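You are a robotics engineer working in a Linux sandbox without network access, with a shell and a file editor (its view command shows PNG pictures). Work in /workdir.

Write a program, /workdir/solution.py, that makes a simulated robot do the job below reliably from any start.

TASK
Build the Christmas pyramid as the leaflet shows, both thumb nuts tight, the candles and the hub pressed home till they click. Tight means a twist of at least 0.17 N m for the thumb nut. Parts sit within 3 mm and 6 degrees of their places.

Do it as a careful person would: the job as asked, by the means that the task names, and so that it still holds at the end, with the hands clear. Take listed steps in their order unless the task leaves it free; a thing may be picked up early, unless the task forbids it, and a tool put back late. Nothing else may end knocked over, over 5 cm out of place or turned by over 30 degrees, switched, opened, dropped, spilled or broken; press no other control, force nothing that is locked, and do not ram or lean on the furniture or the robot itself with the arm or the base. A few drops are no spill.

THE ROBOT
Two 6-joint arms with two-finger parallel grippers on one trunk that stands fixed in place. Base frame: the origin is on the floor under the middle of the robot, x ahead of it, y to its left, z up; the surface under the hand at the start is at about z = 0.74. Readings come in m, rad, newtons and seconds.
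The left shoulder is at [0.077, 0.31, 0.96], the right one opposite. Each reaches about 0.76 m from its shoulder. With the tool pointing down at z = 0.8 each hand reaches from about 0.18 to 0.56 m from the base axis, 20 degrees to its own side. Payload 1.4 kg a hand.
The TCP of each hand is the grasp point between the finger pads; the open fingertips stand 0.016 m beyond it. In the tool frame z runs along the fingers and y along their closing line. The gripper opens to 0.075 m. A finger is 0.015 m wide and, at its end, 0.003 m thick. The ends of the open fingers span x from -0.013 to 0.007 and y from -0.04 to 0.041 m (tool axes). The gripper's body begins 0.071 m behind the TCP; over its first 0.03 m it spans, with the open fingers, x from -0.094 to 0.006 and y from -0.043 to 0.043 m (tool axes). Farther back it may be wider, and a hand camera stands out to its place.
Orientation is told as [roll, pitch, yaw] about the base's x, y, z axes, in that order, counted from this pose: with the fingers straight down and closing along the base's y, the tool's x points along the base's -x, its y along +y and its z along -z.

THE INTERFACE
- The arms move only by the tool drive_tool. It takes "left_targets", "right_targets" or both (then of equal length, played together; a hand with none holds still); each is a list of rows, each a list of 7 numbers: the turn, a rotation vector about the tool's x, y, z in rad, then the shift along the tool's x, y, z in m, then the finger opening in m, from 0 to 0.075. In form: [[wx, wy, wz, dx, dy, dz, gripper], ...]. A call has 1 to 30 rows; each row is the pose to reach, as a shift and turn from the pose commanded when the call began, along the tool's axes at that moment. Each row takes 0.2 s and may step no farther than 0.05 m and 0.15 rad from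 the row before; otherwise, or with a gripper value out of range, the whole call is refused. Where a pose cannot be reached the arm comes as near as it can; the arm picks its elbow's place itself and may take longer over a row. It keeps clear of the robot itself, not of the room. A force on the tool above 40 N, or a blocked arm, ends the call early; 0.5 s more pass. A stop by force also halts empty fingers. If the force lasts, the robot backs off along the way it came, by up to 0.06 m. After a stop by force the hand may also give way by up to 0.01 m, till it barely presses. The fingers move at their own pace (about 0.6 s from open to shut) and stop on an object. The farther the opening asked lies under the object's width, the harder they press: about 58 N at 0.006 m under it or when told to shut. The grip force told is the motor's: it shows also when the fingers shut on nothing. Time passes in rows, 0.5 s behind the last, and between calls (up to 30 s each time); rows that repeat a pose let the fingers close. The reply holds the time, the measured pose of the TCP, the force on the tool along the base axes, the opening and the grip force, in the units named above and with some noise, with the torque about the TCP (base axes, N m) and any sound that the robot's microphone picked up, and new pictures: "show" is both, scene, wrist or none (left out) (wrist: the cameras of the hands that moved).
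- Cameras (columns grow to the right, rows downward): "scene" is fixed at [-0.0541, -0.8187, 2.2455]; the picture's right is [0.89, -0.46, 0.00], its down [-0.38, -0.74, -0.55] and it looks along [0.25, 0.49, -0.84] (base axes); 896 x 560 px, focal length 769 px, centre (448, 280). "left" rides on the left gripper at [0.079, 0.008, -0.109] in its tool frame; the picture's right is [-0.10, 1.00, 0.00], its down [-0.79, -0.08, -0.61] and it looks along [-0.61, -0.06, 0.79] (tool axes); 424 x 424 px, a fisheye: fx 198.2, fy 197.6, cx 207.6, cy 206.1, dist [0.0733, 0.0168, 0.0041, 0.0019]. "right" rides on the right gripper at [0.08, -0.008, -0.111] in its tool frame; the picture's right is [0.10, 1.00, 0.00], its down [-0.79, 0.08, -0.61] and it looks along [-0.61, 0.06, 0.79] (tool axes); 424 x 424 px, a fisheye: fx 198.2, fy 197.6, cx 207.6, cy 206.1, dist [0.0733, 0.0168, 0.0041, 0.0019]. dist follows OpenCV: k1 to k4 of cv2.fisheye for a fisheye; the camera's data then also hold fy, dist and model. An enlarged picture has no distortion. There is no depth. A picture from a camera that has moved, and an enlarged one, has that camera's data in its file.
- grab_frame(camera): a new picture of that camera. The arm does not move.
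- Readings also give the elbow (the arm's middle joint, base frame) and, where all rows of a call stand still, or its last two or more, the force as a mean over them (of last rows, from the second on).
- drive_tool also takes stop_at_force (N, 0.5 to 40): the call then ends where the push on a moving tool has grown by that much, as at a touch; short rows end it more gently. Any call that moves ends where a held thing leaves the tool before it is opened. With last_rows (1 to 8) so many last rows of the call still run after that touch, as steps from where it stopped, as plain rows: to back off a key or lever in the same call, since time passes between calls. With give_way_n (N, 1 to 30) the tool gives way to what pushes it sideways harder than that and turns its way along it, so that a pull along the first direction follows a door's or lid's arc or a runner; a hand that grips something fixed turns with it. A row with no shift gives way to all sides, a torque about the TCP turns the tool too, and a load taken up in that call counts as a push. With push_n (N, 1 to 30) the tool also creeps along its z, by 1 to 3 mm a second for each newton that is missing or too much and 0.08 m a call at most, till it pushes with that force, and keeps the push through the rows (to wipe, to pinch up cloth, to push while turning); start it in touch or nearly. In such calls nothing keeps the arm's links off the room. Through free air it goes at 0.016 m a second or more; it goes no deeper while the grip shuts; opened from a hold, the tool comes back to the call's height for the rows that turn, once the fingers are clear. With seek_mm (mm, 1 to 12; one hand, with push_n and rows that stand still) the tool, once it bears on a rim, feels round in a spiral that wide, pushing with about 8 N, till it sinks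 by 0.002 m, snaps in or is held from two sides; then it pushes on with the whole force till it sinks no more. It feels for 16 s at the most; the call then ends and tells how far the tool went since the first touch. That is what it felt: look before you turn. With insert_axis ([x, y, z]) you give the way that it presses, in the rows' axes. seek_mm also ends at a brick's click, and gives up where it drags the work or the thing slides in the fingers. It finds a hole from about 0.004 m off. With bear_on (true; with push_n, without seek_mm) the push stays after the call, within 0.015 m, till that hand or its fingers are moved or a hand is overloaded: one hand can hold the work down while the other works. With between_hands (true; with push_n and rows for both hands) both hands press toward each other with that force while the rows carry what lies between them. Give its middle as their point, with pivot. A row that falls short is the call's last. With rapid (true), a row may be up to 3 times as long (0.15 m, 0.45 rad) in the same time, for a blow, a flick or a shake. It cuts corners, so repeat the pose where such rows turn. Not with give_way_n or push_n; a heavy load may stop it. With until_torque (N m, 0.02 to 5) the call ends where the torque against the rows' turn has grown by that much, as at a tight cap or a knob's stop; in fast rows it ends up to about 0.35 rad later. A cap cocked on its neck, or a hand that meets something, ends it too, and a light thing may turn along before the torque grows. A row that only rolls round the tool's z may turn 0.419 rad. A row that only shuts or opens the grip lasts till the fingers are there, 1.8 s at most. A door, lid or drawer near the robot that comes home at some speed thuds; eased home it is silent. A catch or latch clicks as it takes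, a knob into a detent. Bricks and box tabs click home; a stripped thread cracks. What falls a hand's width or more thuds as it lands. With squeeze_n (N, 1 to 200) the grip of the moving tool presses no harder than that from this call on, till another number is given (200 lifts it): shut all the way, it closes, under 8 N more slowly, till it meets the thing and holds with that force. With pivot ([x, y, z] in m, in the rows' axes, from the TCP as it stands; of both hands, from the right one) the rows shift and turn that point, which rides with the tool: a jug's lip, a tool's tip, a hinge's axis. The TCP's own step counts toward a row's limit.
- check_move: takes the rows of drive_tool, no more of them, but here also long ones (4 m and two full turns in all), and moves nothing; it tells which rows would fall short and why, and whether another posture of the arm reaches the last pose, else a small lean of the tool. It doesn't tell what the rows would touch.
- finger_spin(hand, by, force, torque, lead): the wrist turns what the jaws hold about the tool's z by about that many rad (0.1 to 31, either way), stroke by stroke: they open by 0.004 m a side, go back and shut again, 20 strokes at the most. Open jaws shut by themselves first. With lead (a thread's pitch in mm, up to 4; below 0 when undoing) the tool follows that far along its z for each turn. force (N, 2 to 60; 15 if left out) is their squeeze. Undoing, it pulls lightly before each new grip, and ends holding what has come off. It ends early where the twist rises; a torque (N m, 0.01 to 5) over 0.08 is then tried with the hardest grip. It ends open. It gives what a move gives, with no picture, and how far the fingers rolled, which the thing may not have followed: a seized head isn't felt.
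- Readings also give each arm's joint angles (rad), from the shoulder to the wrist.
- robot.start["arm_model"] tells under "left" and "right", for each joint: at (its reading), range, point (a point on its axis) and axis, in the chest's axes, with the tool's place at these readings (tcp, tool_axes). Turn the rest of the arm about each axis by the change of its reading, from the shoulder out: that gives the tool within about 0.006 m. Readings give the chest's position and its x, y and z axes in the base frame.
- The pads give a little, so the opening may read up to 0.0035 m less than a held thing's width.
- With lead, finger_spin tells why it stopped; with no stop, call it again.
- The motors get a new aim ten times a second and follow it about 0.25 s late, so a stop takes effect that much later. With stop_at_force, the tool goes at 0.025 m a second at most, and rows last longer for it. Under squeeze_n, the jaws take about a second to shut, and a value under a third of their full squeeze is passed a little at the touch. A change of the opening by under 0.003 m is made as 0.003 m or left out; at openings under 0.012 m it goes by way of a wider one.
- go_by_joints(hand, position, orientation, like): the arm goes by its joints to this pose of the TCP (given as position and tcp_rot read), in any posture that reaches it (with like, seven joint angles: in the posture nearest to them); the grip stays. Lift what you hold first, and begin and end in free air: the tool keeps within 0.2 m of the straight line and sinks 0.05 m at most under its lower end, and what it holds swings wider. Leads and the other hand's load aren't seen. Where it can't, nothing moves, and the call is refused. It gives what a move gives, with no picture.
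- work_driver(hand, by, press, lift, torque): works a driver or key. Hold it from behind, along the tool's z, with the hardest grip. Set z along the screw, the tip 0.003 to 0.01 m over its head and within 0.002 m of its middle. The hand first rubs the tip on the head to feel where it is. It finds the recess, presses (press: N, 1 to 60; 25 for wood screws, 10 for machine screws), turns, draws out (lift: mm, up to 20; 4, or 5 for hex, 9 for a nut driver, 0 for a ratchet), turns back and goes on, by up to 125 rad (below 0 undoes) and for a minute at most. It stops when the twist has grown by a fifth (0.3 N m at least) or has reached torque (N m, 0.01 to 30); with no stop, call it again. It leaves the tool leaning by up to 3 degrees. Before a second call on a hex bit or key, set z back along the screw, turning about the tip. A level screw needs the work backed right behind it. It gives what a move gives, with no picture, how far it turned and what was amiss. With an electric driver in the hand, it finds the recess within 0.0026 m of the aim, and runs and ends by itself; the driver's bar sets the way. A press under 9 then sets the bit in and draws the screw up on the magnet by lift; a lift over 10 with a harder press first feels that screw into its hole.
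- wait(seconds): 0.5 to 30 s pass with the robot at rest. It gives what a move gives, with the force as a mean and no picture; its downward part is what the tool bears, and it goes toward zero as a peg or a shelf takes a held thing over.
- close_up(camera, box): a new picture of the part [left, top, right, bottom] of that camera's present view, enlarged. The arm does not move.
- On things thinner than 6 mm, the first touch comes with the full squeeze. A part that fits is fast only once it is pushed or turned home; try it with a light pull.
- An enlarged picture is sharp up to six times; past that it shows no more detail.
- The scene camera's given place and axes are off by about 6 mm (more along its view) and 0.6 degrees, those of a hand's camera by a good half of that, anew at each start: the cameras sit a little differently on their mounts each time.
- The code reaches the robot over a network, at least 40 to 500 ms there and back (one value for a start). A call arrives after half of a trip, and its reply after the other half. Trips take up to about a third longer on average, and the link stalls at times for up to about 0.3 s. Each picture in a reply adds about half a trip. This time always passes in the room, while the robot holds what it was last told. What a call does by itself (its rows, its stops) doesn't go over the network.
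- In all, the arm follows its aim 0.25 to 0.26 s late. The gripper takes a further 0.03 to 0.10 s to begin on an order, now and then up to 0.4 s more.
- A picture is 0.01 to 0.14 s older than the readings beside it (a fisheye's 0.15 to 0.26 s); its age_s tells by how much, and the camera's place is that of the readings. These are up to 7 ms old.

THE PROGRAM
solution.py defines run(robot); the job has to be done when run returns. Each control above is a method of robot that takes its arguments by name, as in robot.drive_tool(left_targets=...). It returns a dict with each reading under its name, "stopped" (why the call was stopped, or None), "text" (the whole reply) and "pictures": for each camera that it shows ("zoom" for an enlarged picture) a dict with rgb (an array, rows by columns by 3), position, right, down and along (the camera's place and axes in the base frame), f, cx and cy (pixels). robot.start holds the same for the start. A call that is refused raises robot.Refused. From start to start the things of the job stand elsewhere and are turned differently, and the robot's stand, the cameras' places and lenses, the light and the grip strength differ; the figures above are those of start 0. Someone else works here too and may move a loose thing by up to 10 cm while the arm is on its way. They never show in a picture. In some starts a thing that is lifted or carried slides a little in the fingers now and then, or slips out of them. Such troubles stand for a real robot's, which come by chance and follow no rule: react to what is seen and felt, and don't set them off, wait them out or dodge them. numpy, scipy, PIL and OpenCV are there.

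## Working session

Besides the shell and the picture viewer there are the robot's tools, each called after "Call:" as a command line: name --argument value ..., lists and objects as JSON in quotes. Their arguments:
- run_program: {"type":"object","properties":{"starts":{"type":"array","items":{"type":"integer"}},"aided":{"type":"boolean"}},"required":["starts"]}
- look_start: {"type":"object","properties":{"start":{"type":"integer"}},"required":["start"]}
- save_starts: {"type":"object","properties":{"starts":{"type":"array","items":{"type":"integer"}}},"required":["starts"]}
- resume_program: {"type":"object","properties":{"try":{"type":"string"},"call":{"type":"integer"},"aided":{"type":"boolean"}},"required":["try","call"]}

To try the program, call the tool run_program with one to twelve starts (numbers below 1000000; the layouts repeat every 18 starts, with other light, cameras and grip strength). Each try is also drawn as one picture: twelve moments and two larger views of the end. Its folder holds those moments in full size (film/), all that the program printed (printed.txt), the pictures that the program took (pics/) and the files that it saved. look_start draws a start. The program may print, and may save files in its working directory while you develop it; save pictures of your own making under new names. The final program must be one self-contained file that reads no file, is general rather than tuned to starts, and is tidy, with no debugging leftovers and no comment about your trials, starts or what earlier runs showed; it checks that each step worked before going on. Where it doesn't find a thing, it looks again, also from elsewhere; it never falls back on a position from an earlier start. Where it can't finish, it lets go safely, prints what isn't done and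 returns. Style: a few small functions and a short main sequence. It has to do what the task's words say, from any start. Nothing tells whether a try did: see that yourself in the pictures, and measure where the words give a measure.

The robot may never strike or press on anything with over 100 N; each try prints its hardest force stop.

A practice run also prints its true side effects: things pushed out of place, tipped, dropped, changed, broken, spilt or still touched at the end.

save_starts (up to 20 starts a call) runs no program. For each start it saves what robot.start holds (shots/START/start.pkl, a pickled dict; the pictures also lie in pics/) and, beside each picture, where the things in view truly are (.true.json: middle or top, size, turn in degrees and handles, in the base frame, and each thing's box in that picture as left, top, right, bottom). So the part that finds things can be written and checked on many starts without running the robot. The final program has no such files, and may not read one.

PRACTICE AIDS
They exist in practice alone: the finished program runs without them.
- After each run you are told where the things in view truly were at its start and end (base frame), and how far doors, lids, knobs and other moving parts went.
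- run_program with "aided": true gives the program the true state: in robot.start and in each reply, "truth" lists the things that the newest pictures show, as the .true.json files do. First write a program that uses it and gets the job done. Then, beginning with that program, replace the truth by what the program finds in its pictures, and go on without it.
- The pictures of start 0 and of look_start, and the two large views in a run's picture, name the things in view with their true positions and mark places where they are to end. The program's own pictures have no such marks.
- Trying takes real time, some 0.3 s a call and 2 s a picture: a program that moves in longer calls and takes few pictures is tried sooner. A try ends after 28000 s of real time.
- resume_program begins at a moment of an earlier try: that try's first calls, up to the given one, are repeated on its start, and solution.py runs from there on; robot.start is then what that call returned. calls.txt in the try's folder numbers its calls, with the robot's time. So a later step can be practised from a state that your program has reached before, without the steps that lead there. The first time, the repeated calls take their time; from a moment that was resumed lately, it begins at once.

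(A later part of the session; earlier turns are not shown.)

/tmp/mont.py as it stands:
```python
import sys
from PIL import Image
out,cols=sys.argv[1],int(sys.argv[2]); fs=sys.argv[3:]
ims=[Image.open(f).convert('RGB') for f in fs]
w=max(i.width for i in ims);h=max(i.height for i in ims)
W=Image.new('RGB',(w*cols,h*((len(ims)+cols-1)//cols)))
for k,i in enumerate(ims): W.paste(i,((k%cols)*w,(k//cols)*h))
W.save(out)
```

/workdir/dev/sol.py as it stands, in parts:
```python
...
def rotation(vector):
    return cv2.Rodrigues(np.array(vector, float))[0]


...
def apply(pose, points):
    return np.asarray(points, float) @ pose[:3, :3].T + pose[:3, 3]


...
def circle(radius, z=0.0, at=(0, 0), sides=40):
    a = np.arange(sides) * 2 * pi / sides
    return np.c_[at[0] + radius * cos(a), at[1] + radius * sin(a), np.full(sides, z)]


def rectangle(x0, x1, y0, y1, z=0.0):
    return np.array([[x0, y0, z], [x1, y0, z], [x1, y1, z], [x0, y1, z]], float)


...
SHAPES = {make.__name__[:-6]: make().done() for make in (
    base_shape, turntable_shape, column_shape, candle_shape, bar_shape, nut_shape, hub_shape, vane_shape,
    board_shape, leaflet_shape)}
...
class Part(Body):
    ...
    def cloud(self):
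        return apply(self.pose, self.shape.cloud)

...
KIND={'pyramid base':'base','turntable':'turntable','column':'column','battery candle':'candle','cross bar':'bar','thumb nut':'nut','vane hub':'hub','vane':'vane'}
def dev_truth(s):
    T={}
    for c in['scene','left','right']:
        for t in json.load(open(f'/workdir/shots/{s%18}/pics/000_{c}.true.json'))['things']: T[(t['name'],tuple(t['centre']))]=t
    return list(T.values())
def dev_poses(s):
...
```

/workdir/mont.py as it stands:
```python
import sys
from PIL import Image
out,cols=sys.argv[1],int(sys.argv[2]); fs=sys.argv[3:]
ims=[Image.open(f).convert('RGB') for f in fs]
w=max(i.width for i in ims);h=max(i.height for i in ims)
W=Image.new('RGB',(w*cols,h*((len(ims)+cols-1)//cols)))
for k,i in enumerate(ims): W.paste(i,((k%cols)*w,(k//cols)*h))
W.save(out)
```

```bash
cd /workdir/dev; cat p9_work.py devtools.py x1.py x3.py build.py
```

```text
# ---------------------------------------------------------------- grasps

SPINS = [turn(Z * k * pi / 12) for k in range(24)]
FLIPS = [np.eye(4), turn(Z * pi), turn(X * pi), turn(Y * pi)]
SYMMETRIES = dict(base=SPINS, turntable=SPINS, candle=SPINS, nut=SPINS, hub=SPINS, vane=FLIPS[:1], bar=FLIPS,
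                  column=[flip @ spin for flip in FLIPS[::2] for spin in SPINS])

# Where each part may be pinched, in mm: x and z on the part, how far the fingertips pass that point, the width.
PINCHES = dict(base=[(0, 21.5, 4.5, 23)], turntable=[(0, 82, 14, 6)], candle=[(0, 38, 12, 11.8)],
               column=[(0, 36, 12, 20)], bar=[(0, 0, 2.5, 24), (31, 0, 2.5, 24), (-31, 0, 2.5, 24)],
               nut=[(0, 13, 7, 24.6)], hub=[(0, 9.5, 6.5, 54)], vane=[(15, 9, 6, 8.7)])


class Grasp:
    """A pose of the tool in a part's frame."""

    def __init__(self, pose, width, depth, cost):
        self.pose, self.width, self.depth, self.cost = pose, width, depth, cost
        self.opening = round(width + 0.014, 4)


def grasps(kind, pitches=(0, -15, 15, -30, 30, -45, 45)):
    found = []
    for rank, (x, z, depth, width) in enumerate(PINCHES[kind]):
        for pitch, yaw in product(radians(pitches), (pi, 0) if kind == 'vane' else (0,)):
            depth_here = depth - (5.5 * abs(sin(pitch)) if depth < 5 else 0) / max(abs(cos(pitch)), 0.7) * 0.5
            pose = tool_pose((x * MM, 0, z * MM), 0, pitch, yaw) @ shift((depth_here - 16) * MM * Z)
            found.append(Grasp(pose, width * MM, depth_here * MM, abs(pitch) + 0.15 * rank + 0.3 * (kind == 'vane' and yaw > 0)))
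    return sorted(found, key=lambda grasp: grasp.cost)


def backed(pose, distance):
    return pose @ shift(-distance * Z)


def raised(pose, height):
    return shift(height * Z) @ pose


def awkwardness(arm, pose):
    joints = arm.solve(pose)
    return 3 * max(0, 0.2 - arm.leeway(pose)) + 0.1 * abs(joints[5]) + 0.2 * abs(joints[4] - pi / 2)


def easiest(room, poses, opening, rise):
    """Of some tool poses, the one with the least cost that the hand can back away from and rise from."""
    arm = room.arm
    for cost, k in sorted((awkwardness(arm, pose), k) for k, pose in enumerate(poses) if arm.leeway(pose) > 0):
        way = [poses[k], backed(poses[k], 0.015), backed(poses[k], 0.04), raised(poses[k], rise)]
        if all(arm.leeway(pose) > 0 for pose in way) and all(room.gap(pose, opening) > 0 for pose in way):
            return cost, k
    return np.inf, None


def plan_direct(world, arm, part, goals, rise):
    room, best = Room(world, arm), (np.inf, None)
    for grasp in grasps(part.kind):
        if grasp.cost < best[0]:
            turned = [symmetry @ grasp.pose for symmetry in SYMMETRIES[part.kind]]
            pick_cost, k = easiest(room, [part.pose @ pose for pose in turned], grasp.opening, 0.03)
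            put_cost, _ = easiest(room, [goal @ grasp.pose for goal in goals], grasp.opening, rise)
            if grasp.cost + pick_cost + put_cost < best[0]:
                best = grasp.cost + pick_cost + put_cost, Grasp(turned[k], grasp.width, grasp.depth, grasp.cost)
    return best


def check(world, arm, parts, extra=()):
    """Takes an enlarged picture of some parts and tells which of them are where they were believed."""
    view = world.shoot(arm, np.vstack([part.cloud[::7] for part in parts]))
    return world.see([view], [*parts, *extra])


def pick(world, arm, part, grasp, squeeze=40):
    travel(world, arm, backed(part.pose @ grasp.pose, 0.04), grasp.opening)
    part.loosen(spread((0.3, 0.3, 1), (1, 1, 0.3)))
    if part not in check(world, arm, [part], arm.fingers):
        raise Trouble(f'the {part.kind} is not where it was')
    arm.slide(backed(part.pose @ grasp.pose, 0.015), rest=1)
    check(world, arm, [part], arm.fingers)
    arm.slide(part.pose @ grasp.pose, pace=5 * MM)
    dev_log('grasp error', dev_fmt(inv(part.pose @ grasp.pose) @ arm.pose))  #DEV
    arm.grip(0, squeeze_n=squeeze)
    if abs(arm.width - grasp.width) > 4 * MM:
        raise Trouble(f'the {part.kind} is not in the fingers')
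    part.attach(arm.hand)
    arm.held = part
    part.local = shift(-Y * (part.local @ inv(inv(grasp.pose)) @ shift((0.016 - grasp.depth) * Z))[1, 3]) @ part.local
    part.loosen(spread((2, 1.5, 2), (0.7, 0.7, 0.7)), arm.pose @ shift((0.016 - grasp.depth) * Z))
    arm.slide(raised(arm.pose, 0.03), rest=1)
    if part not in check(world, arm, [part]):
        raise Trouble(f'the {part.kind} is not seen in the fingers')
    dev_log('in hand', dev_fmt(part.local @ grasp.pose))  #DEV


# ======== dev tools
import pickle,time,json
np.set_printoptions(precision=2,suppress=True,linewidth=170)
KIND={'pyramid base':'base','turntable':'turntable','column':'column','battery candle':'candle','cross bar':'bar','thumb nut':'nut','vane hub':'hub','vane':'vane'}
def dev_truth(s):
    T={}
    for c in['scene','left','right']:
        for t in json.load(open(f'/workdir/shots/{s%18}/pics/000_{c}.true.json'))['things']: T[(t['name'],tuple(t['centre']))]=t
    return list(T.values())
def dev_poses(s):
    T=dev_truth(s);out=[]
    for t in T:
        if t['tilt']==0 and t['name'] in KIND:
            k=KIND[t['name']];R=rotation(Z*radians(t['yaw']+30*(k=='turntable')));P=frame(R,t['centre']-R@SHAPES[k].middle)
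            if k=='vane': P[2,3]=.756
            out.append((k,P))
    col=sorted([t for t in T if t['name']=='column'],key=lambda t:t['centre'][0]);R=rotation(Z*radians(col[0]['yaw']+90))
    out.append(('board',frame(R,np.r_[col[0]['centre'][:2],.74]-R@[.042,-.06,0])))
    V=[t for t in T if t['name']=='vane'];yaws=[t['yaw'] for t in V];y=max(yaws,key=yaws.count);R=rotation(Z*radians(y+90))
    P=np.array([t['centre'] for t in V if t['yaw']==y])@R;out.append(('board',frame(R,R@np.array([P[:,0].max()-.030,P[:,1].min()+.051,.74]))))
    return out
def dev_draw(view,solids,shown=None,z=1):
    im=cv2.resize(view.rgb,None,fx=z,fy=z,interpolation=cv2.INTER_CUBIC).copy()
    for sh,p in (solids if shown is None else shown):
        for u in Outline(view,sh,p,solids).pixels: cv2.circle(im,tuple(int(v) for v in np.round(((u+.5)*z-.5)*16)),13,(0,0,255),-1,cv2.LINE_AA,4)
    return im[...,::-1]
def dev_fmt(p):
    t=twist_of(p);return '(%.1f %.1f %.1f mm | %.1f %.1f %.1f deg)'%(*t[3:]*1000,*degrees(t[:3]))
DEV=dict(t=0,n=0,fits=[],f=None,call=0)
def dev_log(*a):
    if DEV['f'] is None: DEV['f']=open('dev.log','w')
    print('%.0f'%DEV['t'],*a,file=DEV['f'],flush=True)
def dev_call(arm,poses,options,r):
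    DEV['t']=r['t'];P=tool_pose(r[arm.name+'_position'],*r[arm.name+'_tcp_rot'])
    extra=[l for l in r['text'].split('\n') if not l.startswith(('t:','left_','right_','chest','left joints','right joints'))]
    dev_log('  drive',arm.name[0],len(poses),{k:(np.round(v,2).tolist()) for k,v in options.items()} or '','at',P[:3,3]*1000,'aim-at',(poses[-1]-P)[:3,3]*1000,'F',r[arm.name+'_force'],'w %.1f'%(r[arm.name+'_gripper_width']*1000),r[arm.name+'_gripper_force'],r['stopped'] or '',*extra)
def dev_fit(w,f):
    if f.count:
        now=f.part.pose,f.outlines[0].view.camera.pose;f.undo();old=f.part.pose,f.outlines[0].view.camera.pose;w.belief.step(f.before,f.change)
        d=inv(inv(old[1])@old[0])@inv(now[1])@now[0]
        DEV['fits'].append('%s %.2f/%d s%.1f d%.1f/%.1f'%(f.part.kind[:4],f.share,f.count,f.surprise,norm(d[:3,3])*1000,degrees(norm(rotvec(d)))))
def dev_views(w,views,parts):
    S=w.solids();DEV['n']+=1
    im=np.hstack([dev_draw(v,S,[p.solid for p in parts]) for v in views])
    cv2.imwrite('v%03d.jpg'%DEV['n'],im,[1,88]);dev_log('see v%03d'%DEV['n'],' | '.join(DEV['fits']));DEV['fits']=[]
def dev_start(): return int(os.getcwd().split('start')[-1].split('_')[0])
def dev_seed(w,s):
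    for k,P in dev_poses(s):
        p=[p for p in w.all(k) if not p.known][0];p.known=True
        p.put(P,spread((.02,.02,1) if k in('board','base') else (.7,.7,1),(1,1,.1 if k in('board','base') else .5)))
class Counter:
    def __init__(s,robot): s.robot=robot;s.start=robot.start;s.Refused=robot.Refused
    def __getattr__(s,k):
        if k.startswith('__'): raise AttributeError(k)
        f=getattr(s.robot,k)
        def g(**a):
            r=f(**a);DEV['call']+=1
            if 'truth' in r and r['truth']: DEV['truth']=r['truth']
            return r
        return g
def dev_save(w,tag=''):
    import copy
    rb=w.robot;w.robot=w.left.robot=w.right.robot=None
    sh=[(p,p.shape) for p in w.parts]
    for p,_ in sh: p.shape=None
    def enc(o): return (type(o).__name__,id(o))
    import io
    class P(pickle.Pickler):
        def reducer_override(s,o):
            if isinstance(o,type) and globals().get(o.__name__) is o and o.__module__==__name__: return (eval,("__import__('builtins').DEVG[%r]"%o.__name__,))
            return NotImplemented
    P(open('w%04d.pkl'%DEV['call'],'wb')).dump((w,DEV['call'],DEV['n']))
    for p,s in sh: p.shape=s
    w.robot=w.left.robot=w.right.robot=rb;dev_log('SAVED call',DEV['call'],tag)
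def dev_load(path,robot):
    import builtins;builtins.DEVG=globals()
    w,DEV['call'],DEV['n']=pickle.load(open(path,'rb'))
    for p in w.parts: p.shape=SHAPES[p.kind]
    w.robot=w.left.robot=w.right.robot=robot;return w
SURVEY=[((.36,.25,.99),0,-20,0),((.33,.25,.98),0,0,-60),((.38,.08,.99),0,-25,-35),((.50,.22,.98),15,-30,-20),((.36,.3,.98),-10,-5,45)]
def survey(w,arm):
    s=arm.side
    for k,(p,r,pi_,y) in enumerate(SURVEY):
        travel(w,arm,tool_pose(np.array(p)*(1,s,1),radians(r*s),radians(pi_),radians(y*s)),.075 if k==0 else .02)
        w.see([w.shoot(arm)],w.known()[:3]+arm.fingers+w.known()[3:])
        if k<2: w.see([w.shoot(arm,np.vstack([apply(f.pose,[[0,0,.016],[0,0,-.02]]) for f in arm.fingers]))],arm.fingers)
    park(w,arm)
def park(w,arm): travel(w,arm,tool_pose((.26,.42*arm.side,.99),0,0,radians(30*arm.side)))
def rel(w,part,seat): return inv(w.base.pose@seat)@part.pose
def err(w,part,seat):
    r=rel(w,part,seat);return 'xyz %s tilt %s'%(r[:3,3]*1000,degrees(r[:2,2]))
def run(robot):
    w=World(Counter(robot));dev_seed(w,dev_start())
    park(w,w.right);survey(w,w.left);survey(w,w.right);dev_save(w,'surveyed')
    arm=w.left
    for part,seat,mouth in [(w.all('turntable')[0],shift([0,0,.015]),.012),(w.all('candle')[0],shift([0,.062,.015]),.013),(w.all('column')[0],shift([-.062,0,.058]),.109)]:
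        goals=[w.base.pose@seat@S for S in SYMMETRIES[part.kind][:24]]
        cost,g=plan_direct(w,arm,part,goals,mouth+.02);dev_log('plan',part.kind,cost,g.cost)
        pick(w,arm,part,g)
        _,k=easiest(Room(w,arm),[G@inv(part.local) for G in goals],g.opening,mouth+.02)
        S=SYMMETRIES[part.kind][k];at=lambda h: raised(w.base.pose@seat@S@inv(part.local),h)
        travel(w,arm,at(mouth+.02))
        for h in(.012,.004):
            w.see([w.shoot(arm,np.vstack([part.cloud,w.base.cloud]))],[w.base,part]);dev_log('before',err(w,part,seat))
            arm.slide(at(mouth+h),pace=4*MM,rest=1)
        w.see([w.shoot(arm,np.vstack([part.cloud,w.base.cloud]))],[w.base,part]);dev_log('hover',err(w,part,seat));dev_save(w,'hover '+part.kind)
        arm.slide(at(mouth-.008),pace=2*MM,rest=2);dev_log('told',err(w,part,seat))
        w.base.loosen(spread((.1,.1,1),(1,1,.1)));part.loosen(spread(1,1),arm.pose);arm.hand.loosen(spread(.3,1.5))
        w.see([w.shoot(arm,np.vstack([part.cloud,w.base.cloud]))],[w.base,part]);dev_log('seen',err(w,part,seat))
        if rel(w,part,seat)[2,3]>mouth-.003:
            r=arm.drive([arm.aim]*2,push_n=10,seek_mm=4,insert_axis=(arm.pose[:3,:3].T@-Z).tolist());arm.moved(r);arm.settle_aim(0)
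            w.base.loosen(spread((.1,.1,2),(3,3,.1)));part.loosen(spread(2,2),arm.pose);arm.hand.loosen(spread(.3,1.5))
            w.see([w.shoot(arm,np.vstack([part.cloud,w.base.cloud]))],[w.base,part]);dev_log('sought',err(w,part,seat))
        if part.kind=='column': arm.slide(at(.01),pace=6*MM,stop_at_force=20)
        r=arm.drive([arm.aim]*15,push_n=20 if part.kind=='candle' else 4);arm.moved(r);arm.settle_aim(0);dev_log('told',err(w,part,seat))
        w.base.loosen(spread((.1,.1,2),(3,3,.1)));part.loosen(spread(2,2),arm.pose);arm.hand.loosen(spread(.3,1.5))
        w.see([w.shoot(arm,np.vstack([part.cloud,w.base.cloud]))],[w.base,part]);dev_log('pushed',err(w,part,seat))
        part.attach(w.base);arm.held=None;arm.grip(g.opening);arm.slide(backed(arm.pose,.04),rest=1)
        part.loosen(spread(1.5,(1,1,3)));w.base.loosen(spread((.1,.1,2),(2,2,.1)))
        w.see([w.shoot(arm,np.vstack([part.cloud,w.base.cloud]))],[w.base,part]);dev_log('left',err(w,part,seat));dev_save(w,'done '+part.kind)
    park(w,arm)
exec(open('/workdir/dev/x1.py').read().split('def run')[0])
def run(robot):
    w=World(Counter(robot));dev_seed(w,dev_start())
    park(w,w.right);survey(w,w.left);survey(w,w.right);dev_save(w,'surveyed')
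    arm=w.left;B=w.all('board')[0].pose
    for pitch,yaw in((0,0),(0,80),(-25,0)):
        P=tool_pose(apply(B,(-.07,.07,.036)),0,radians(pitch),radians(yaw))
        travel(w,arm,raised(P,.02),0.0);arm.slide(P,rest=1);arm.slide(raised(P,-.007),free=False,pace=2*MM)
        q0=arm.motors;P0=arm.pose
        for f in(5,10,20):
            _,places,axes=arm.linkage.chain(arm.joints);tq=np.cross(axes,apply(arm.pose,.016*Z)-places)@(-f*Z)
            lead=tq/STIFFNESS+arm.lag*np.clip(tq/STIFFNESS/arm.lag,-1,1);a0=arm.linkage.solve(arm.aim)
            r=arm.drive([*np.linspace(a0,q0+lead,6)[1:],q0+lead,q0+lead]);dev_log('PRESS',f,lead*1000,'dq',(arm.motors-q0)*1000,dev_fmt(inv(P0)@arm.pose),r['left_wrist_torque'])
            w.see([w.shoot(arm)],w.known()[:3]);dev_log('   seen',dev_fmt(inv(P0)@arm.pose))
        arm.drive(np.linspace(arm.linkage.solve(arm.aim),q0,8)[1:])
        if pitch==0:
            r=arm.drive([q0]*15,push_n=20);dev_log('PUSH',dev_fmt(inv(P0)@arm.pose));r=w.robot.wait(seconds=.5);dev_log(r['left_force']);arm.interrupted(r)
            try: arm.pin_aim()
            except robot.Refused as e: dev_log('refused',e)
            dev_log('PINNED',dev_fmt(inv(P0)@arm.pose))
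        arm.slide(raised(P,.03),free=False)
    park(w,arm)
import glob,sys,re
src=''.join(open(f).read() for f in sorted(glob.glob('/workdir/dev/p[0-9]_*.py')))
if 'final' in sys.argv:
    src=''.join(l for l in src.splitlines(True) if not l.rstrip().endswith('#DEV'))
else:
    src+=open('/workdir/dev/devtools.py').read()
    for a in sys.argv[1:]: src+='\n'+open(f'/workdir/dev/{a}').read()
open('/workdir/dev/sol.py','w').write(src)
```

View /workdir/start0/pics/000_scene.png

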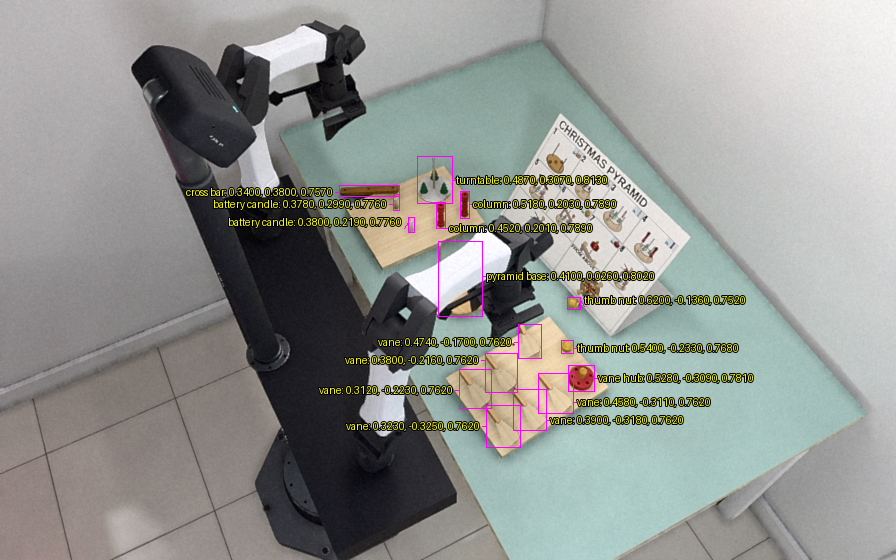

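```bash
cd /workdir; ls runs; ls runs/013*/ | head -50; cat runs/013*/dev.log | head -60; cat shots/0/pics/000_scene.true.json | head -c 1800
```

```text
002_start0
003_start15
004_start14
005_start15
006_start13
006_start14
006_start7
006_start9
007_start4
007_start5
008_start4
008_start5
008_start7
009_start10
009_start15
009_start3
010_start10
010_start3
011_start21
011_start28
012_start28
013_start10
calls.txt
dev.log
film
film.png
pics
printed.txt
solution.py
v001.jpg
v002.jpg
v003.jpg
v004.jpg
v005.jpg
v006.jpg
v007.jpg
v008.jpg
v009.jpg
v010.jpg
v011.jpg
v012.jpg
v013.jpg
v014.jpg
v015.jpg
v016.jpg
v017.jpg
v018.jpg
v019.jpg
v020.jpg
v021.jpg
v022.jpg
v023.jpg
w0029.pkl
1   drive r 1 {'pin': 1} at [ 347.  -188.4  962.1] aim-at [-0.1  0.2  0. ] F [-1.3, -0.9, 0.4] w 75.0 0.0 
1 travel right 0 [4. 4.]
4   drive r 12  at [ 261.3 -420.9  993.6] aim-at [-6.02 -0.64  1.78] F [3.1, -1.7, 1.6] w 75.0 0.1 
4      miss [-3.  2. -3.  3.  0. -1.] [-1. -1.  1.  1.  1. -1.] [ 0.36  0.56 -0.3 ]
5   drive l 1 {'pin': 1} at [322.6  96.5 962.4] aim-at [-0.2 -0.2  0. ] F [0.2, 0.0, -1.0] w 75.0 0.0 
5 travel left 0 [4. 4.]
8   drive l 9  at [361.6 252.1 995.3] aim-at [1.36 1.72 2.31] F [3.6, -1.4, 1.9] w 75.0 0.1 
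8      miss [ 4.  4. -5. -0.  1.  6.] [-1. -1.  1. -1.  1. -1.] [-1.37  1.63 -0.48]
8 see v001 boar 0.85/119 s1.8 d9.4/3.0 | boar 0.83/31 s1.2 d3.7/0.3 | base 0.78/213 s1.3 d1.5/0.3 | fing 0.74/61 s2.7 d5.5/0.6 | fing 0.79/67 s1.5 d0.4/0.5 | turn 0.90/196 s1.0 d0.9/0.5 | bar 0.88/103 s1.2 d1.4/0.6 | hub 0.75/38 s2.4 d1.6/1.4 | colu 0.85/50 s0.8 d0.7/0.3 | colu 0.82/38 s1.7 d1.2/0.7 | vane 0.67/49 s0.8 d0.4/0.5 | vane 0.71/47 s1.8 d1.3/1.1 | vane 0.71/23 s0.9 d0.1/0.9 | vane 0.56/47 s0.8 d0.0/0.6 | vane 0.72/31 s3.6 d3.4/0.8 | cand 0.87/25 s1.3 d0.7/0.8 | cand 0.89/23 s0.4 d0.2/0.2 | nut 0.85/19 s0.6 d0.6/0.1 | nut 0.88/17 s0.9 d0.7/0.1
8 see v002 fing 0.69/54 s2.5 d0.7/0.4 | fing 0.84/47 s4.2 d0.4/0.5
8 travel left 0 [4. 4.]
12   drive l 14  at [331.3 248.2 977.7] aim-at [-0.17 -1.65  0.11] F [-2.2, 1.2, -1.6] w 19.7 0.1 
12      miss [-2. -3.  1. -1.  4.  2.] [ 1.  1. -1.  1. -1. -1.] [-0.27 -1.04 -0.64]
12 see v003 boar 0.87/112 s2.3 d4.4/0.3 | base 0.78/111 s0.6 d0.2/0.2 | fing 0.88/52 s2.2 d0.5/0.2 | fing 0.89/54 s3.4 d0.8/0.4 | turn 0.87/240 s1.8 d1.2/0.4 | bar 0.89/136 s1.8 d0.6/0.3 | colu 0.84/55 s1.3 d0.4/0.4 | colu 0.84/52 s1.3 d0.7/0.2 | cand 0.87/21 s1.6 d0.5/0.3 | cand 0.86/23 s0.9 d0.4/0.1
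12 see v004 fing 0.71/72 s4.5 d0.7/0.2 | fing 0.70/75 s4.4 d0.5/0.3
12 travel left 0 [4. 4.]
16   drive l 10  at [379.7  74.3 993.7] aim-at [ 5.22 -3.17 -0.42] F [-2.6, 3.6, -1.2] w 19.7 0.0 
16      miss [-5.  3. -1. -6. -9. -5.] [ 1.  1. -1. -1.  1.  1.] [-2.04  0.38  0.52]
16 see v005 boar 0.90/59 s1.0 d2.1/0.1 | boar 0.83/84 s2.2 d0.8/0.7 | base 0.79/211 s1.5 d1.1/0.1 | fing 0.80/51 s2.0 d0.4/0.1 | fing 0.77/51 s1.9 d0.4/0.1 | turn 0.86/207 s1.6 d1.1/0.3 | hub 0.71/37 s2.1 d0.7/1.1 | colu 0.87/67 s1.6 d0.5/0.4 | colu 0.84/54 s0.7 d0.4/0.2 | vane 0.65/70 s1.5 d0.3/0.8 | vane 0.78/48 s1.2 d0.9/0.7 | vane 0.70/60 s1.0 d0.5/0.3 | vane 0.71/44 s0.8 d0.2/0.4 | vane 0.53/53 s1.2 d0.6/0.1 | vane 0.69/35 s2.0 d1.0/0.9 | cand 0.77/33 s1.5 d0.6/0.2 | nut 0.82/24 s1.5 d0.7/0.3 | nut 0.84/12 s1.2 d0.7/0.3
16 travel left 0 [4. 4.]
19   drive l 10  at [505.9 215.8 985.3] aim-at [ 3.15  3.86 -0.12] F [-3.1, -0.3, -1.0] w 19.7 0.1 
19      miss [-1. -4.  6.  3.  3. -0.] [-1.  1. -1. -1.  1. -1.] [ 1.57 -1.59  0.15]
19 see v006 boar 0.93/61 s2.6 d3.6/0.3 | boar 0.69/25 s0.7 d0.8/0.2 | base 0.83/82 s1.1 d0.4/0.1 | fing 0.77/52 s1.7 d0.4/0.1 | fing 0.82/54 s1.9 d0.5/0.1 | turn 0.87/264 s1.0 d0.4/0.2 | hub 0.72/21 s1.6 d1.1/0.8 | colu 0.86/76 s0.5 d0.1/0.1 | colu 0.87/64 s1.1 d0.2/0.2 | vane 0.88/10 s1.1 d0.7/0.2 | nut 0.80/28 s1.2 d0.6/0.1 | nut 0.87/20 s0.6 d0.1/0.4
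19 travel left 0 [4. 4.]
24   drive l 15  at [363.9 300.3 977.4] aim-at [-3.37 -0.51  1.65] F [2.7, 0.7, 0.7] w 19.7 0.1 
24      miss [-2.  5. -5.  3. -1. -1.] [-1. -1.  1.  1. -1.  1.] [-0.75 -0.63  0.17]
24 see v007 boar 0.87/105 s2.1 d3.4/0.4 | base 0.79/147 s1.7 d0.6/0.1 | fing 0.90/50 s1.8 d0.4/0.1 | fing 0.91/52 s1.8 d0.4/0.1 | turn 0.86/196 s2.2 d0.9/0.2 | bar 0.86/122 s1.0 d0.4/0.4 | colu 0.85/56 s0.7 d0.1/0.1 | colu 0.86/46 s0.7 d0.2/0.1 | cand 0.83/22 s0.8 d0.2/0.1 | cand 0.83/26 s1.0 d0.3/0.2
24 travel left 0 [4. 4.]
26   drive l 9  at [259.  426.  985.1] aim-at [-3.27 -0.15  2.03] F [3.3, 0.7, 1.2] w 19.7 0.1 
26      miss [ 6.  2. -4. -1.  1.  2.] [-1. -1.  1.  1.  1. -1.] [-2.02  0.41 -0.48]
26 travel right 0 [4. 4.]
29   drive r 10  at [ 361.8 -250.7  997.9] aim-at [ 0.67  1.5  -0.23] F [2.9, -0.4, 2.3] w 75.0 0.2 
29      miss [ 5.  8. -0. -3.  2.  6.] [ 1. -1.  1. -1.  1.  1.] [-0.95 -1.54  2.11]
29 see v008 boar 0.41/40 s2.9 d75.9/5.9 | boar 0.86/113 s2.1 d25.1/3.7 | base 0.84/215 s1.9 d1.2/0.3 | fing 0.82/61 s3.1 d5.3/1.1 | fing 0.77/55 s7.5 d3.8/0.9 | turn 0.77/96 s2.2 d3.0/0.4 | hub 0.77/68 s5.1 d4.0/0.8 | colu 0.81/44 s1.0 d0.4/0.0 | colu 0.86/41 s0.4 d0.1/0.0 | vane 0.65/92 s4.1 d1.5/0.3 | vane 0.71/90 s3.8 d1.9/0.9 | vane 0.59/77 s1.1 d0.3/0.3 | vane 0.62/86 s2.4 d1.7/0.5 | vane 0.57/74 s1.6 d1.2/0.5 | vane 0.64/68 s6.1 d3.0/0.6 | cand 0.90/26 s1.2 d0.7/0.1 | nut 0.88/25 s1.5 d0.6/0.3 | nut 0.88/25 s2.3 d1.7/0.3
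29 see v009 fing 0.84/51 s2.3 d0.4/0.2 | fing 0.73/48 s4.7 d0.9/0.4
29 travel right 0 [4. 4.]
34   drive r 15  at [ 330.6 -249.4  979.7] aim-at [-0.31  2.7  -0.52] F [-1.9, -1.1, -2.0] w 20.2 0.0 
34      miss [ 2. -1.  2. -2.  5.  1.] [ 1.  1. -1.  1. -1. -1.] [-0.15  0.24 -0.06]
34 see v010 boar 0.88/97 s1.3 d3.1/0.4 | base 0.80/88 s2.2 d2.2/0.5 | fing 0.89/49 s2.9 d0.8/0.4 | fing 0.87/50 s3.4 d0.7/0.3 | hub 0.81/92 s3.6 d1.9/0.6 | vane 0.56/75 s1.3 d0.2/0.4 | vane 0.68/86 s2.0 d0.5/0.5 | vane 0.48/62 s1.3 d0.4/0.1 | vane 0.58/82 s1.3 d0.2/0.3 | vane 0.60/70 s0.8 d0.3/0.3 | vane 0.64/83 s3.8 d1.3/0.4 | nut 0.88/25 s1.6 d0.8/0.1 | nut 0.87/23 s0.7 d0.2/0.0
34 see v011 fing 0.69/76 s4.2 d0.5/0.3 | fing 0.73/71 s3.5 d0.5/0.1
34 travel right 0 [4. 4.]
38   drive r 10  at [380.4 -77.4 990.8] aim-at [ 3.06  6.12 -0.6 ] F [-2.2, -3.1, -0.3] w 20.2 0.0 
38      miss [-0.  4. -4. -2.  6.  2.] [ 1.  1. -1. -1. -1.  1.] [-1.78 -0.05  0.25]
38 see v012 boar 0.85/96 s1.1 d1.7/0.2 | boar 0.89/49 s1.9 d2.5/0.2 | base 0.83/216 s2.1 d1.0/0.1 | fing 0.83/52 s2.0 d0.5/0.1 | fing 0.86/50 s1.7 d0.4/0.1 | turn 0.70/100 s1.1 d0.4/0.1 | bar 0.91/76 s1.6 d0.7/0.7 | hub 0.79/63 s2.8 d1.3/0.3 | colu 0.83/39 s1.6 d0.4/0.3 | colu 0.89/38 s0.6 d0.2/0.2 | vane 0.68/77 s2.2 d0.6/0.1 | vane 0.66/98 s3.2 d0.6/0.5 | vane 0.75/25 s3.2 d0.6/1.9 | vane 0.67/92 s1.2 d0.2/0.3 | vane 0.68/68 s3.9 d0.9/0.6 | cand 0.87/21 s1.2 d0.2/0.2 | cand 0.89/22 s0.7 d0.3/0.2 | nut 0.89/34 s0.9 d0.2/0.2 | nut 0.87/30 s1.3 d0.3/0.5
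38 travel right 0 [4. 4.]
41   drive r 10  at [ 503.5 -219.1  982.9] aim-at [ 4.58 -3.11 -1.91] F [-4.0, -0.9, -1.6] w 20.2 0.0 
41      miss [-1.  3.  2.  1. -3. -0.] [-1.  1. -1. -1.  1. -1.] [0.49 0.23 1.8 ]
41 see v013 boar 0.71/29 s0.8 d1.9/0.2 | boar 0.88/55 s2.4 d2.0/0.2 | base 0.84/82 s1.2 d0.5/0.1 | fing 0.77/50 s1.7 d0.4/0.1 | fing 0.70/51 s2.1 d0.4/0.1 | turn 0.85/34 s0.7 d0.3/0.1 | hub 0.80/124 s3.6 d1.2/0.3 | colu 0.86/45 s0.4 d0.2/0.1 | vane 0.80/82 s5.6 d1.9/1.1 | vane 0.67/106 s1.2 d0.2/0.4 | vane 0.69/105 s1.6 d0.4/0.3 | nut 0.90/41 s0.7 d0.2/0.1 | nut 0.87/34 s1.1 d0.2/0.6
41 travel right 0 [4. 4.]
46   drive r 15  at [ 358.1 -300.8  976.8] aim-at [-2.91  0.84  1.43] F [4.0, 0.6, 1.7] w 20.2 0.0 
46      miss [-0.  1. -1. -4. -2. -3.] [-1. -1.  1.  1. -1.  1.] [-1.14 -0.04  0.04]
46 see v014 boar 0.88/107 s2.1 d2.1/0.2 | base 0.69/104 s1.7 d0.9/0.1 | fing 0.89/49 s1.6 d0.4/0.0 | fing 0.88/50 s2.6 d0.5/0.1 | hub 0.83/79 s1.6 d0.7/0.3 | vane 0.67/99 s1.0 d0.4/0.1 | vane 0.65/100 s1.2 d0.4/0.2 | vane 0.56/90 s1.2 d0.2/0.2 | vane 0.53/88 s1.2 d0.3/0.1 | vane 0.58/81 s0.8 d0.2/0.1 | vane 0.64/84 s2.3 d0.5/0.1 | nut 0.87/27 s0.8 d0.2/0.1 | nut 0.89/28 s0.6 d0.2/0.1
46 travel right 0 [4. 4.]
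49   drive r 9  at [ 255.7 -421.5  987.5] aim-at [-2.72 -0.63  0.97] F [2.7, -1.0, 0.8] w 20.2 0.0 
49      miss [ 6.  7. -7. -2.  1.  0.] [-1. -1.  1.  1.  1. -1.] [-2.55  0.06  0.25]
49 SAVED call 29 surveyed
49 travel left 0 [4. 4.]
52   drive l 12  at [382.  333.7 794. ] aim-at [ 0.08 -0.65 -5.14] F [-0.4, 0.0, 2.5] w 0.0 38.5 
52      miss [ 2.  7. -8.  0. -3. -1.] [ 1.   1.   1.  -1.   0.7 -1. ] [-2.14  0.88  0.93]
54   drive l 5  at [384.8 331.5 775. ] aim-at [-2.6  -1.72 -6.29] F [-1.0, 0.2, 1.4] w 0.0 38.6 
{"time_s": 0.0, "things": [{"name": "pyramid base", "centre": [0.41, 0.026, 0.802], "size": [0.155, 0.155, 0.124], "yaw": -72.0, "tilt": 0, "foot_top_z": [0.74, 0.864], "box": [438, 241, 482, 316]}, {"name": "turntable", "centre": [0.487, 0.307, 0.813], "size": [0.087, 0.087, 0.134], "yaw": -88.0, "tilt": 0, "foot_top_z": [0.746, 0.88], "box": [417, 156, 452, 203]}, {"name": "column", "centre": [0.452, 0.201, 0.789], "size": [0.02, 0.02, 0.086], "yaw": -88.0, "tilt": 0, "foot_top_z": [0.746, 0.832], "box": [436, 202, 445, 228]}, {"name": "column", "centre": [0.518, 0.203, 0.789], "size": [0.02, 0.02, 0.086], "yaw": -88.0, "tilt": 0, "foot_top_z": [0.746, 0.832], "box": [460, 191, 469, 218]}, {"name": "cross bar", "centre": [0.34, 0.38, 0.757], "size": [0.152, 0.024, 0.01], "yaw": 150.0, "tilt": 15, "foot_top_z": [0.739, 0.775], "box": [339, 185, 399, 196]}, {"name": "vane", "centre": [0.312, -0.223, 0.762], "size": [0.094, 0.036, 0.035], "yaw": -84.0, "tilt": 0, "foot_top_z": [0.745, 0.78], "box": [459, 369, 491, 408]}, {"name": "vane", "centre": [0.323, -0.325, 0.762], "size": [0.094, 0.036, 0.035], "yaw": -84.0, "tilt": 0, "foot_top_z": [0.745, 0.78], "box": [486, 405, 520, 447]}, {"name": "vane", "centre": [0.38, -0.216, 0.762], "size": [0.094, 0.036, 0.035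], "yaw": -84.0, "tilt": 0, "foot_top_z": [0.745, 0.78], "box": [485, 353, 517, 392]}, {"name": "vane", "centre": [0.39, -0.318, 0.762], "size": [0.094, 0.036, 0.035], "yaw": -84.0, "tilt": 0, "foot_top_z": [0.745, 0.78], "box": [513, 389, 546, 430]}, {"name": "vane", "centre": [0.474, -0.17, 0.762], "size": [0.094, 0.036, 0.035], "yaw": -99.0, "tilt": 0, "foot_top_z": [0.745, 0.78], "box": [518, 324, 541, 358]}, {"name": "vane", "centre": [0.458, -0.311, 0.762], "size": [0.094, 0.036, 0.035], "yaw": -84.0, "tilt":
```

```bash
cd /workdir; ls pics runs/002_start0/pics runs/003_start15/pics runs/004_start14/pics runs/005_start15/pics | head -120; ls runs/013_start10/film
```

```text
pics:

runs/002_start0/pics:
000_left.json
000_left.png
000_right.json
000_right.png
000_scene.json
000_scene.png
001_zoom.json
001_zoom.png
002_zoom.json
002_zoom.png
003_zoom.json
003_zoom.png
004_zoom.json
004_zoom.png
005_zoom.json
005_zoom.png
006_zoom.json
006_zoom.png
007_zoom.json
007_zoom.png
008_zoom.json
008_zoom.png

runs/003_start15/pics:
000_left.json
000_left.png
000_right.json
000_right.png
000_scene.json
000_scene.png
001_zoom.json
001_zoom.png
002_zoom.json
002_zoom.png
003_zoom.json
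003_zoom.png
004_zoom.json
004_zoom.png
005_zoom.json
005_zoom.png
006_zoom.json
006_zoom.png
007_zoom.json
007_zoom.png
008_zoom.json
008_zoom.png
009_zoom.json
009_zoom.png
010_zoom.json
010_zoom.png

runs/004_start14/pics:
000_left.json
000_left.png
000_right.json
000_right.png
000_scene.json
000_scene.png

runs/005_start15/pics:
000_left.json
000_left.png
000_right.json
000_right.png
000_scene.json
000_scene.png
002_right.json
002_right.png
002_scene.json
002_scene.png
003_right.json
003_right.png
004_zoom.json
004_zoom.png
005_zoom.json
005_zoom.png
006_zoom.json
006_zoom.png
007_right.json
007_right.png
008_zoom.json
008_zoom.png
009_zoom.json
009_zoom.png
012_left.json
012_left.png
012_scene.json
012_scene.png
013_zoom.json
013_zoom.png
014_zoom.json
014_zoom.png
015_left.json
015_left.png
015_scene.json
015_scene.png
016_zoom.json
016_zoom.png
017_zoom.json
017_zoom.png
00_0s.png
01_13s.png
02_19s.png
03_34s.png
04_49s.png
05_56s.png
06_69s.png
07_77s.png
08_87s.png
09_101s.png
10_107s.png
11_119s.png
```

View /workdir/runs/010_start10/film.png

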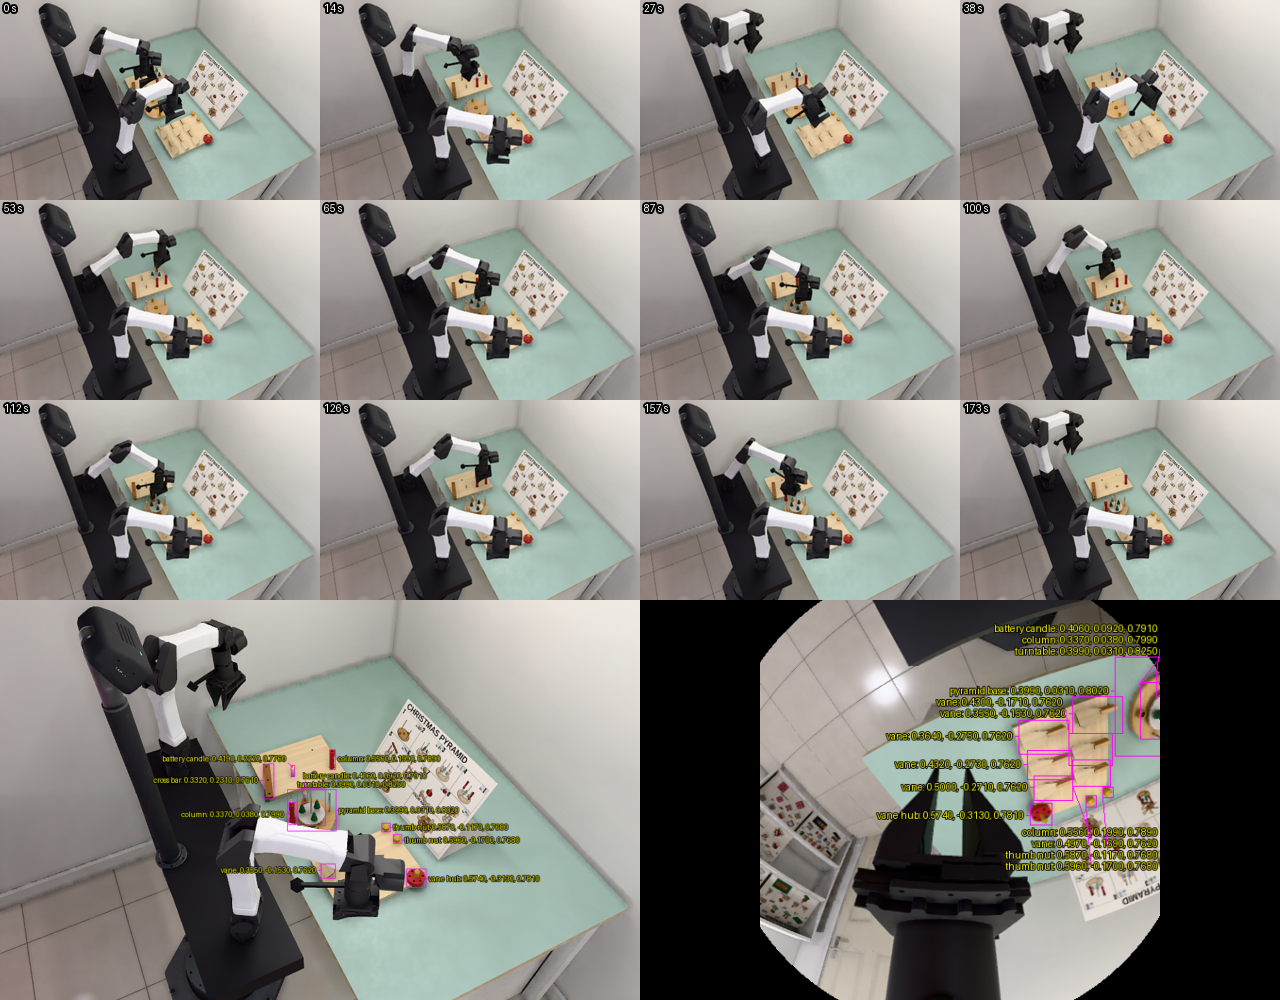

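```bash
cd /workdir; python3 mont.py /tmp/m.png 3 runs/002_start0/pics/00[1-6]_zoom.png; python3 -c "
import cv2;im=cv2.imread('/tmp/m.png');print(im.shape)"
```

```text
(1120, 2688, 3)
```

View /tmp/m.png

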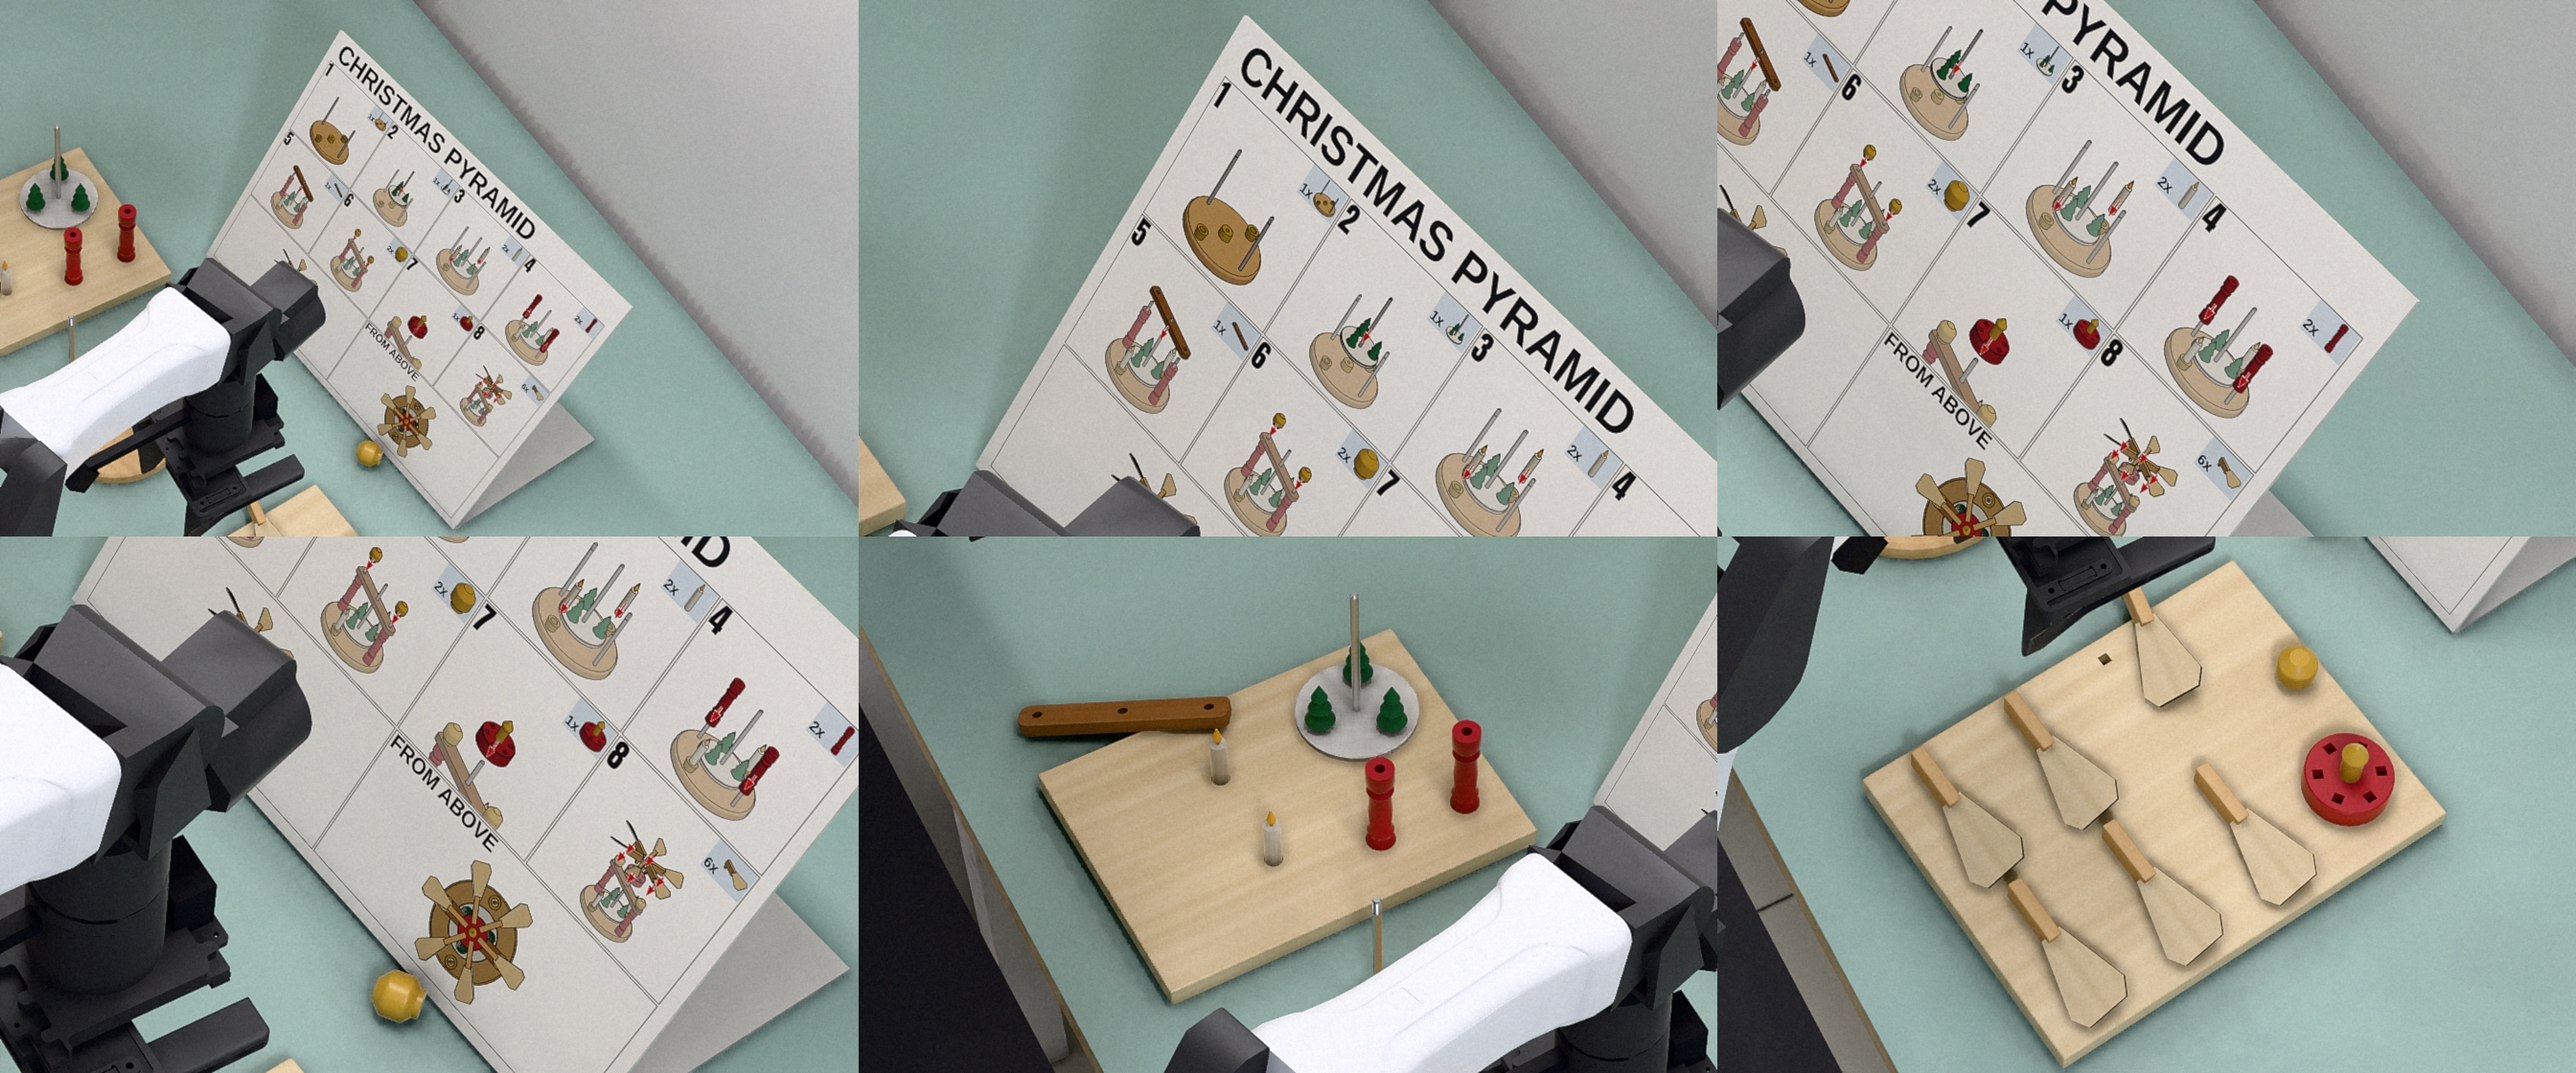

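```bash
cd /workdir/dev; export PYTHONPATH=$PYTHONPATH:/workdir/dev; python3 build.py; cat > /tmp/lay.py <<'E'
from sol import *
import pickle
S=1000
tiles=[]
for s in range(18):
    im=np.full((520,900,3),255,np.uint8)
    px=lambda p:(int((.45-p[1])*1000),int((.72-p[0])*1000))
    P=dev_poses(s)
    for k,T in P:
        if k=='board':
            c=apply(T,rectangle(-.139,.139,-.105,.105));cv2.polylines(im,[np.array([px(p) for p in c])],True,(0,0,0),2)
    for t in dev_truth(s):
        if t['name'] not in KIND: continue
        c=np.array(t['centre']);k=KIND[t['name']];col=(0,0,255) if t['tilt'] else (200,0,0)
        if k in('bar','vane'):
            R=rotation(Z*radians(t['yaw']));a,b=np.array(t['size'][:2])/2
            cv2.polylines(im,[np.array([px(p) for p in rectangle(-a,a,-b,b)@R.T+c])],True,col,2)
        else: cv2.circle(im,px(c),int(SHAPES[k].cloud[:,0].max()*1000),col,2)
        if k=='base':
            R=rotation(Z*radians(t['yaw']));cv2.line(im,px(c+R@X*.062),px(c-R@X*.062),(0,150,0),3)
    for sd in(-1,1): cv2.circle(im,px((.06,.3*sd)),440,(150,150,150),1)
    cv2.line(im,px((.3,.5)),px((.3,-.5)),(200,200,200),1)
    cv2.putText(im,str(s),(10,50),0,1.8,(0,0,0),3);cv2.rectangle(im,(0,0),(899,519),(0,0,0),2)
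    tiles.append(cv2.resize(im,None,fx=.5,fy=.5,interpolation=cv2.INTER_AREA))
tiles+= [tiles[0]*0]*2
cv2.imwrite('/tmp/lay.png',np.vstack([np.hstack(tiles[i:i+4]) for i in range(0,20,4)]))
E
python3 /tmp/lay.py
```

```text
(no output)
```

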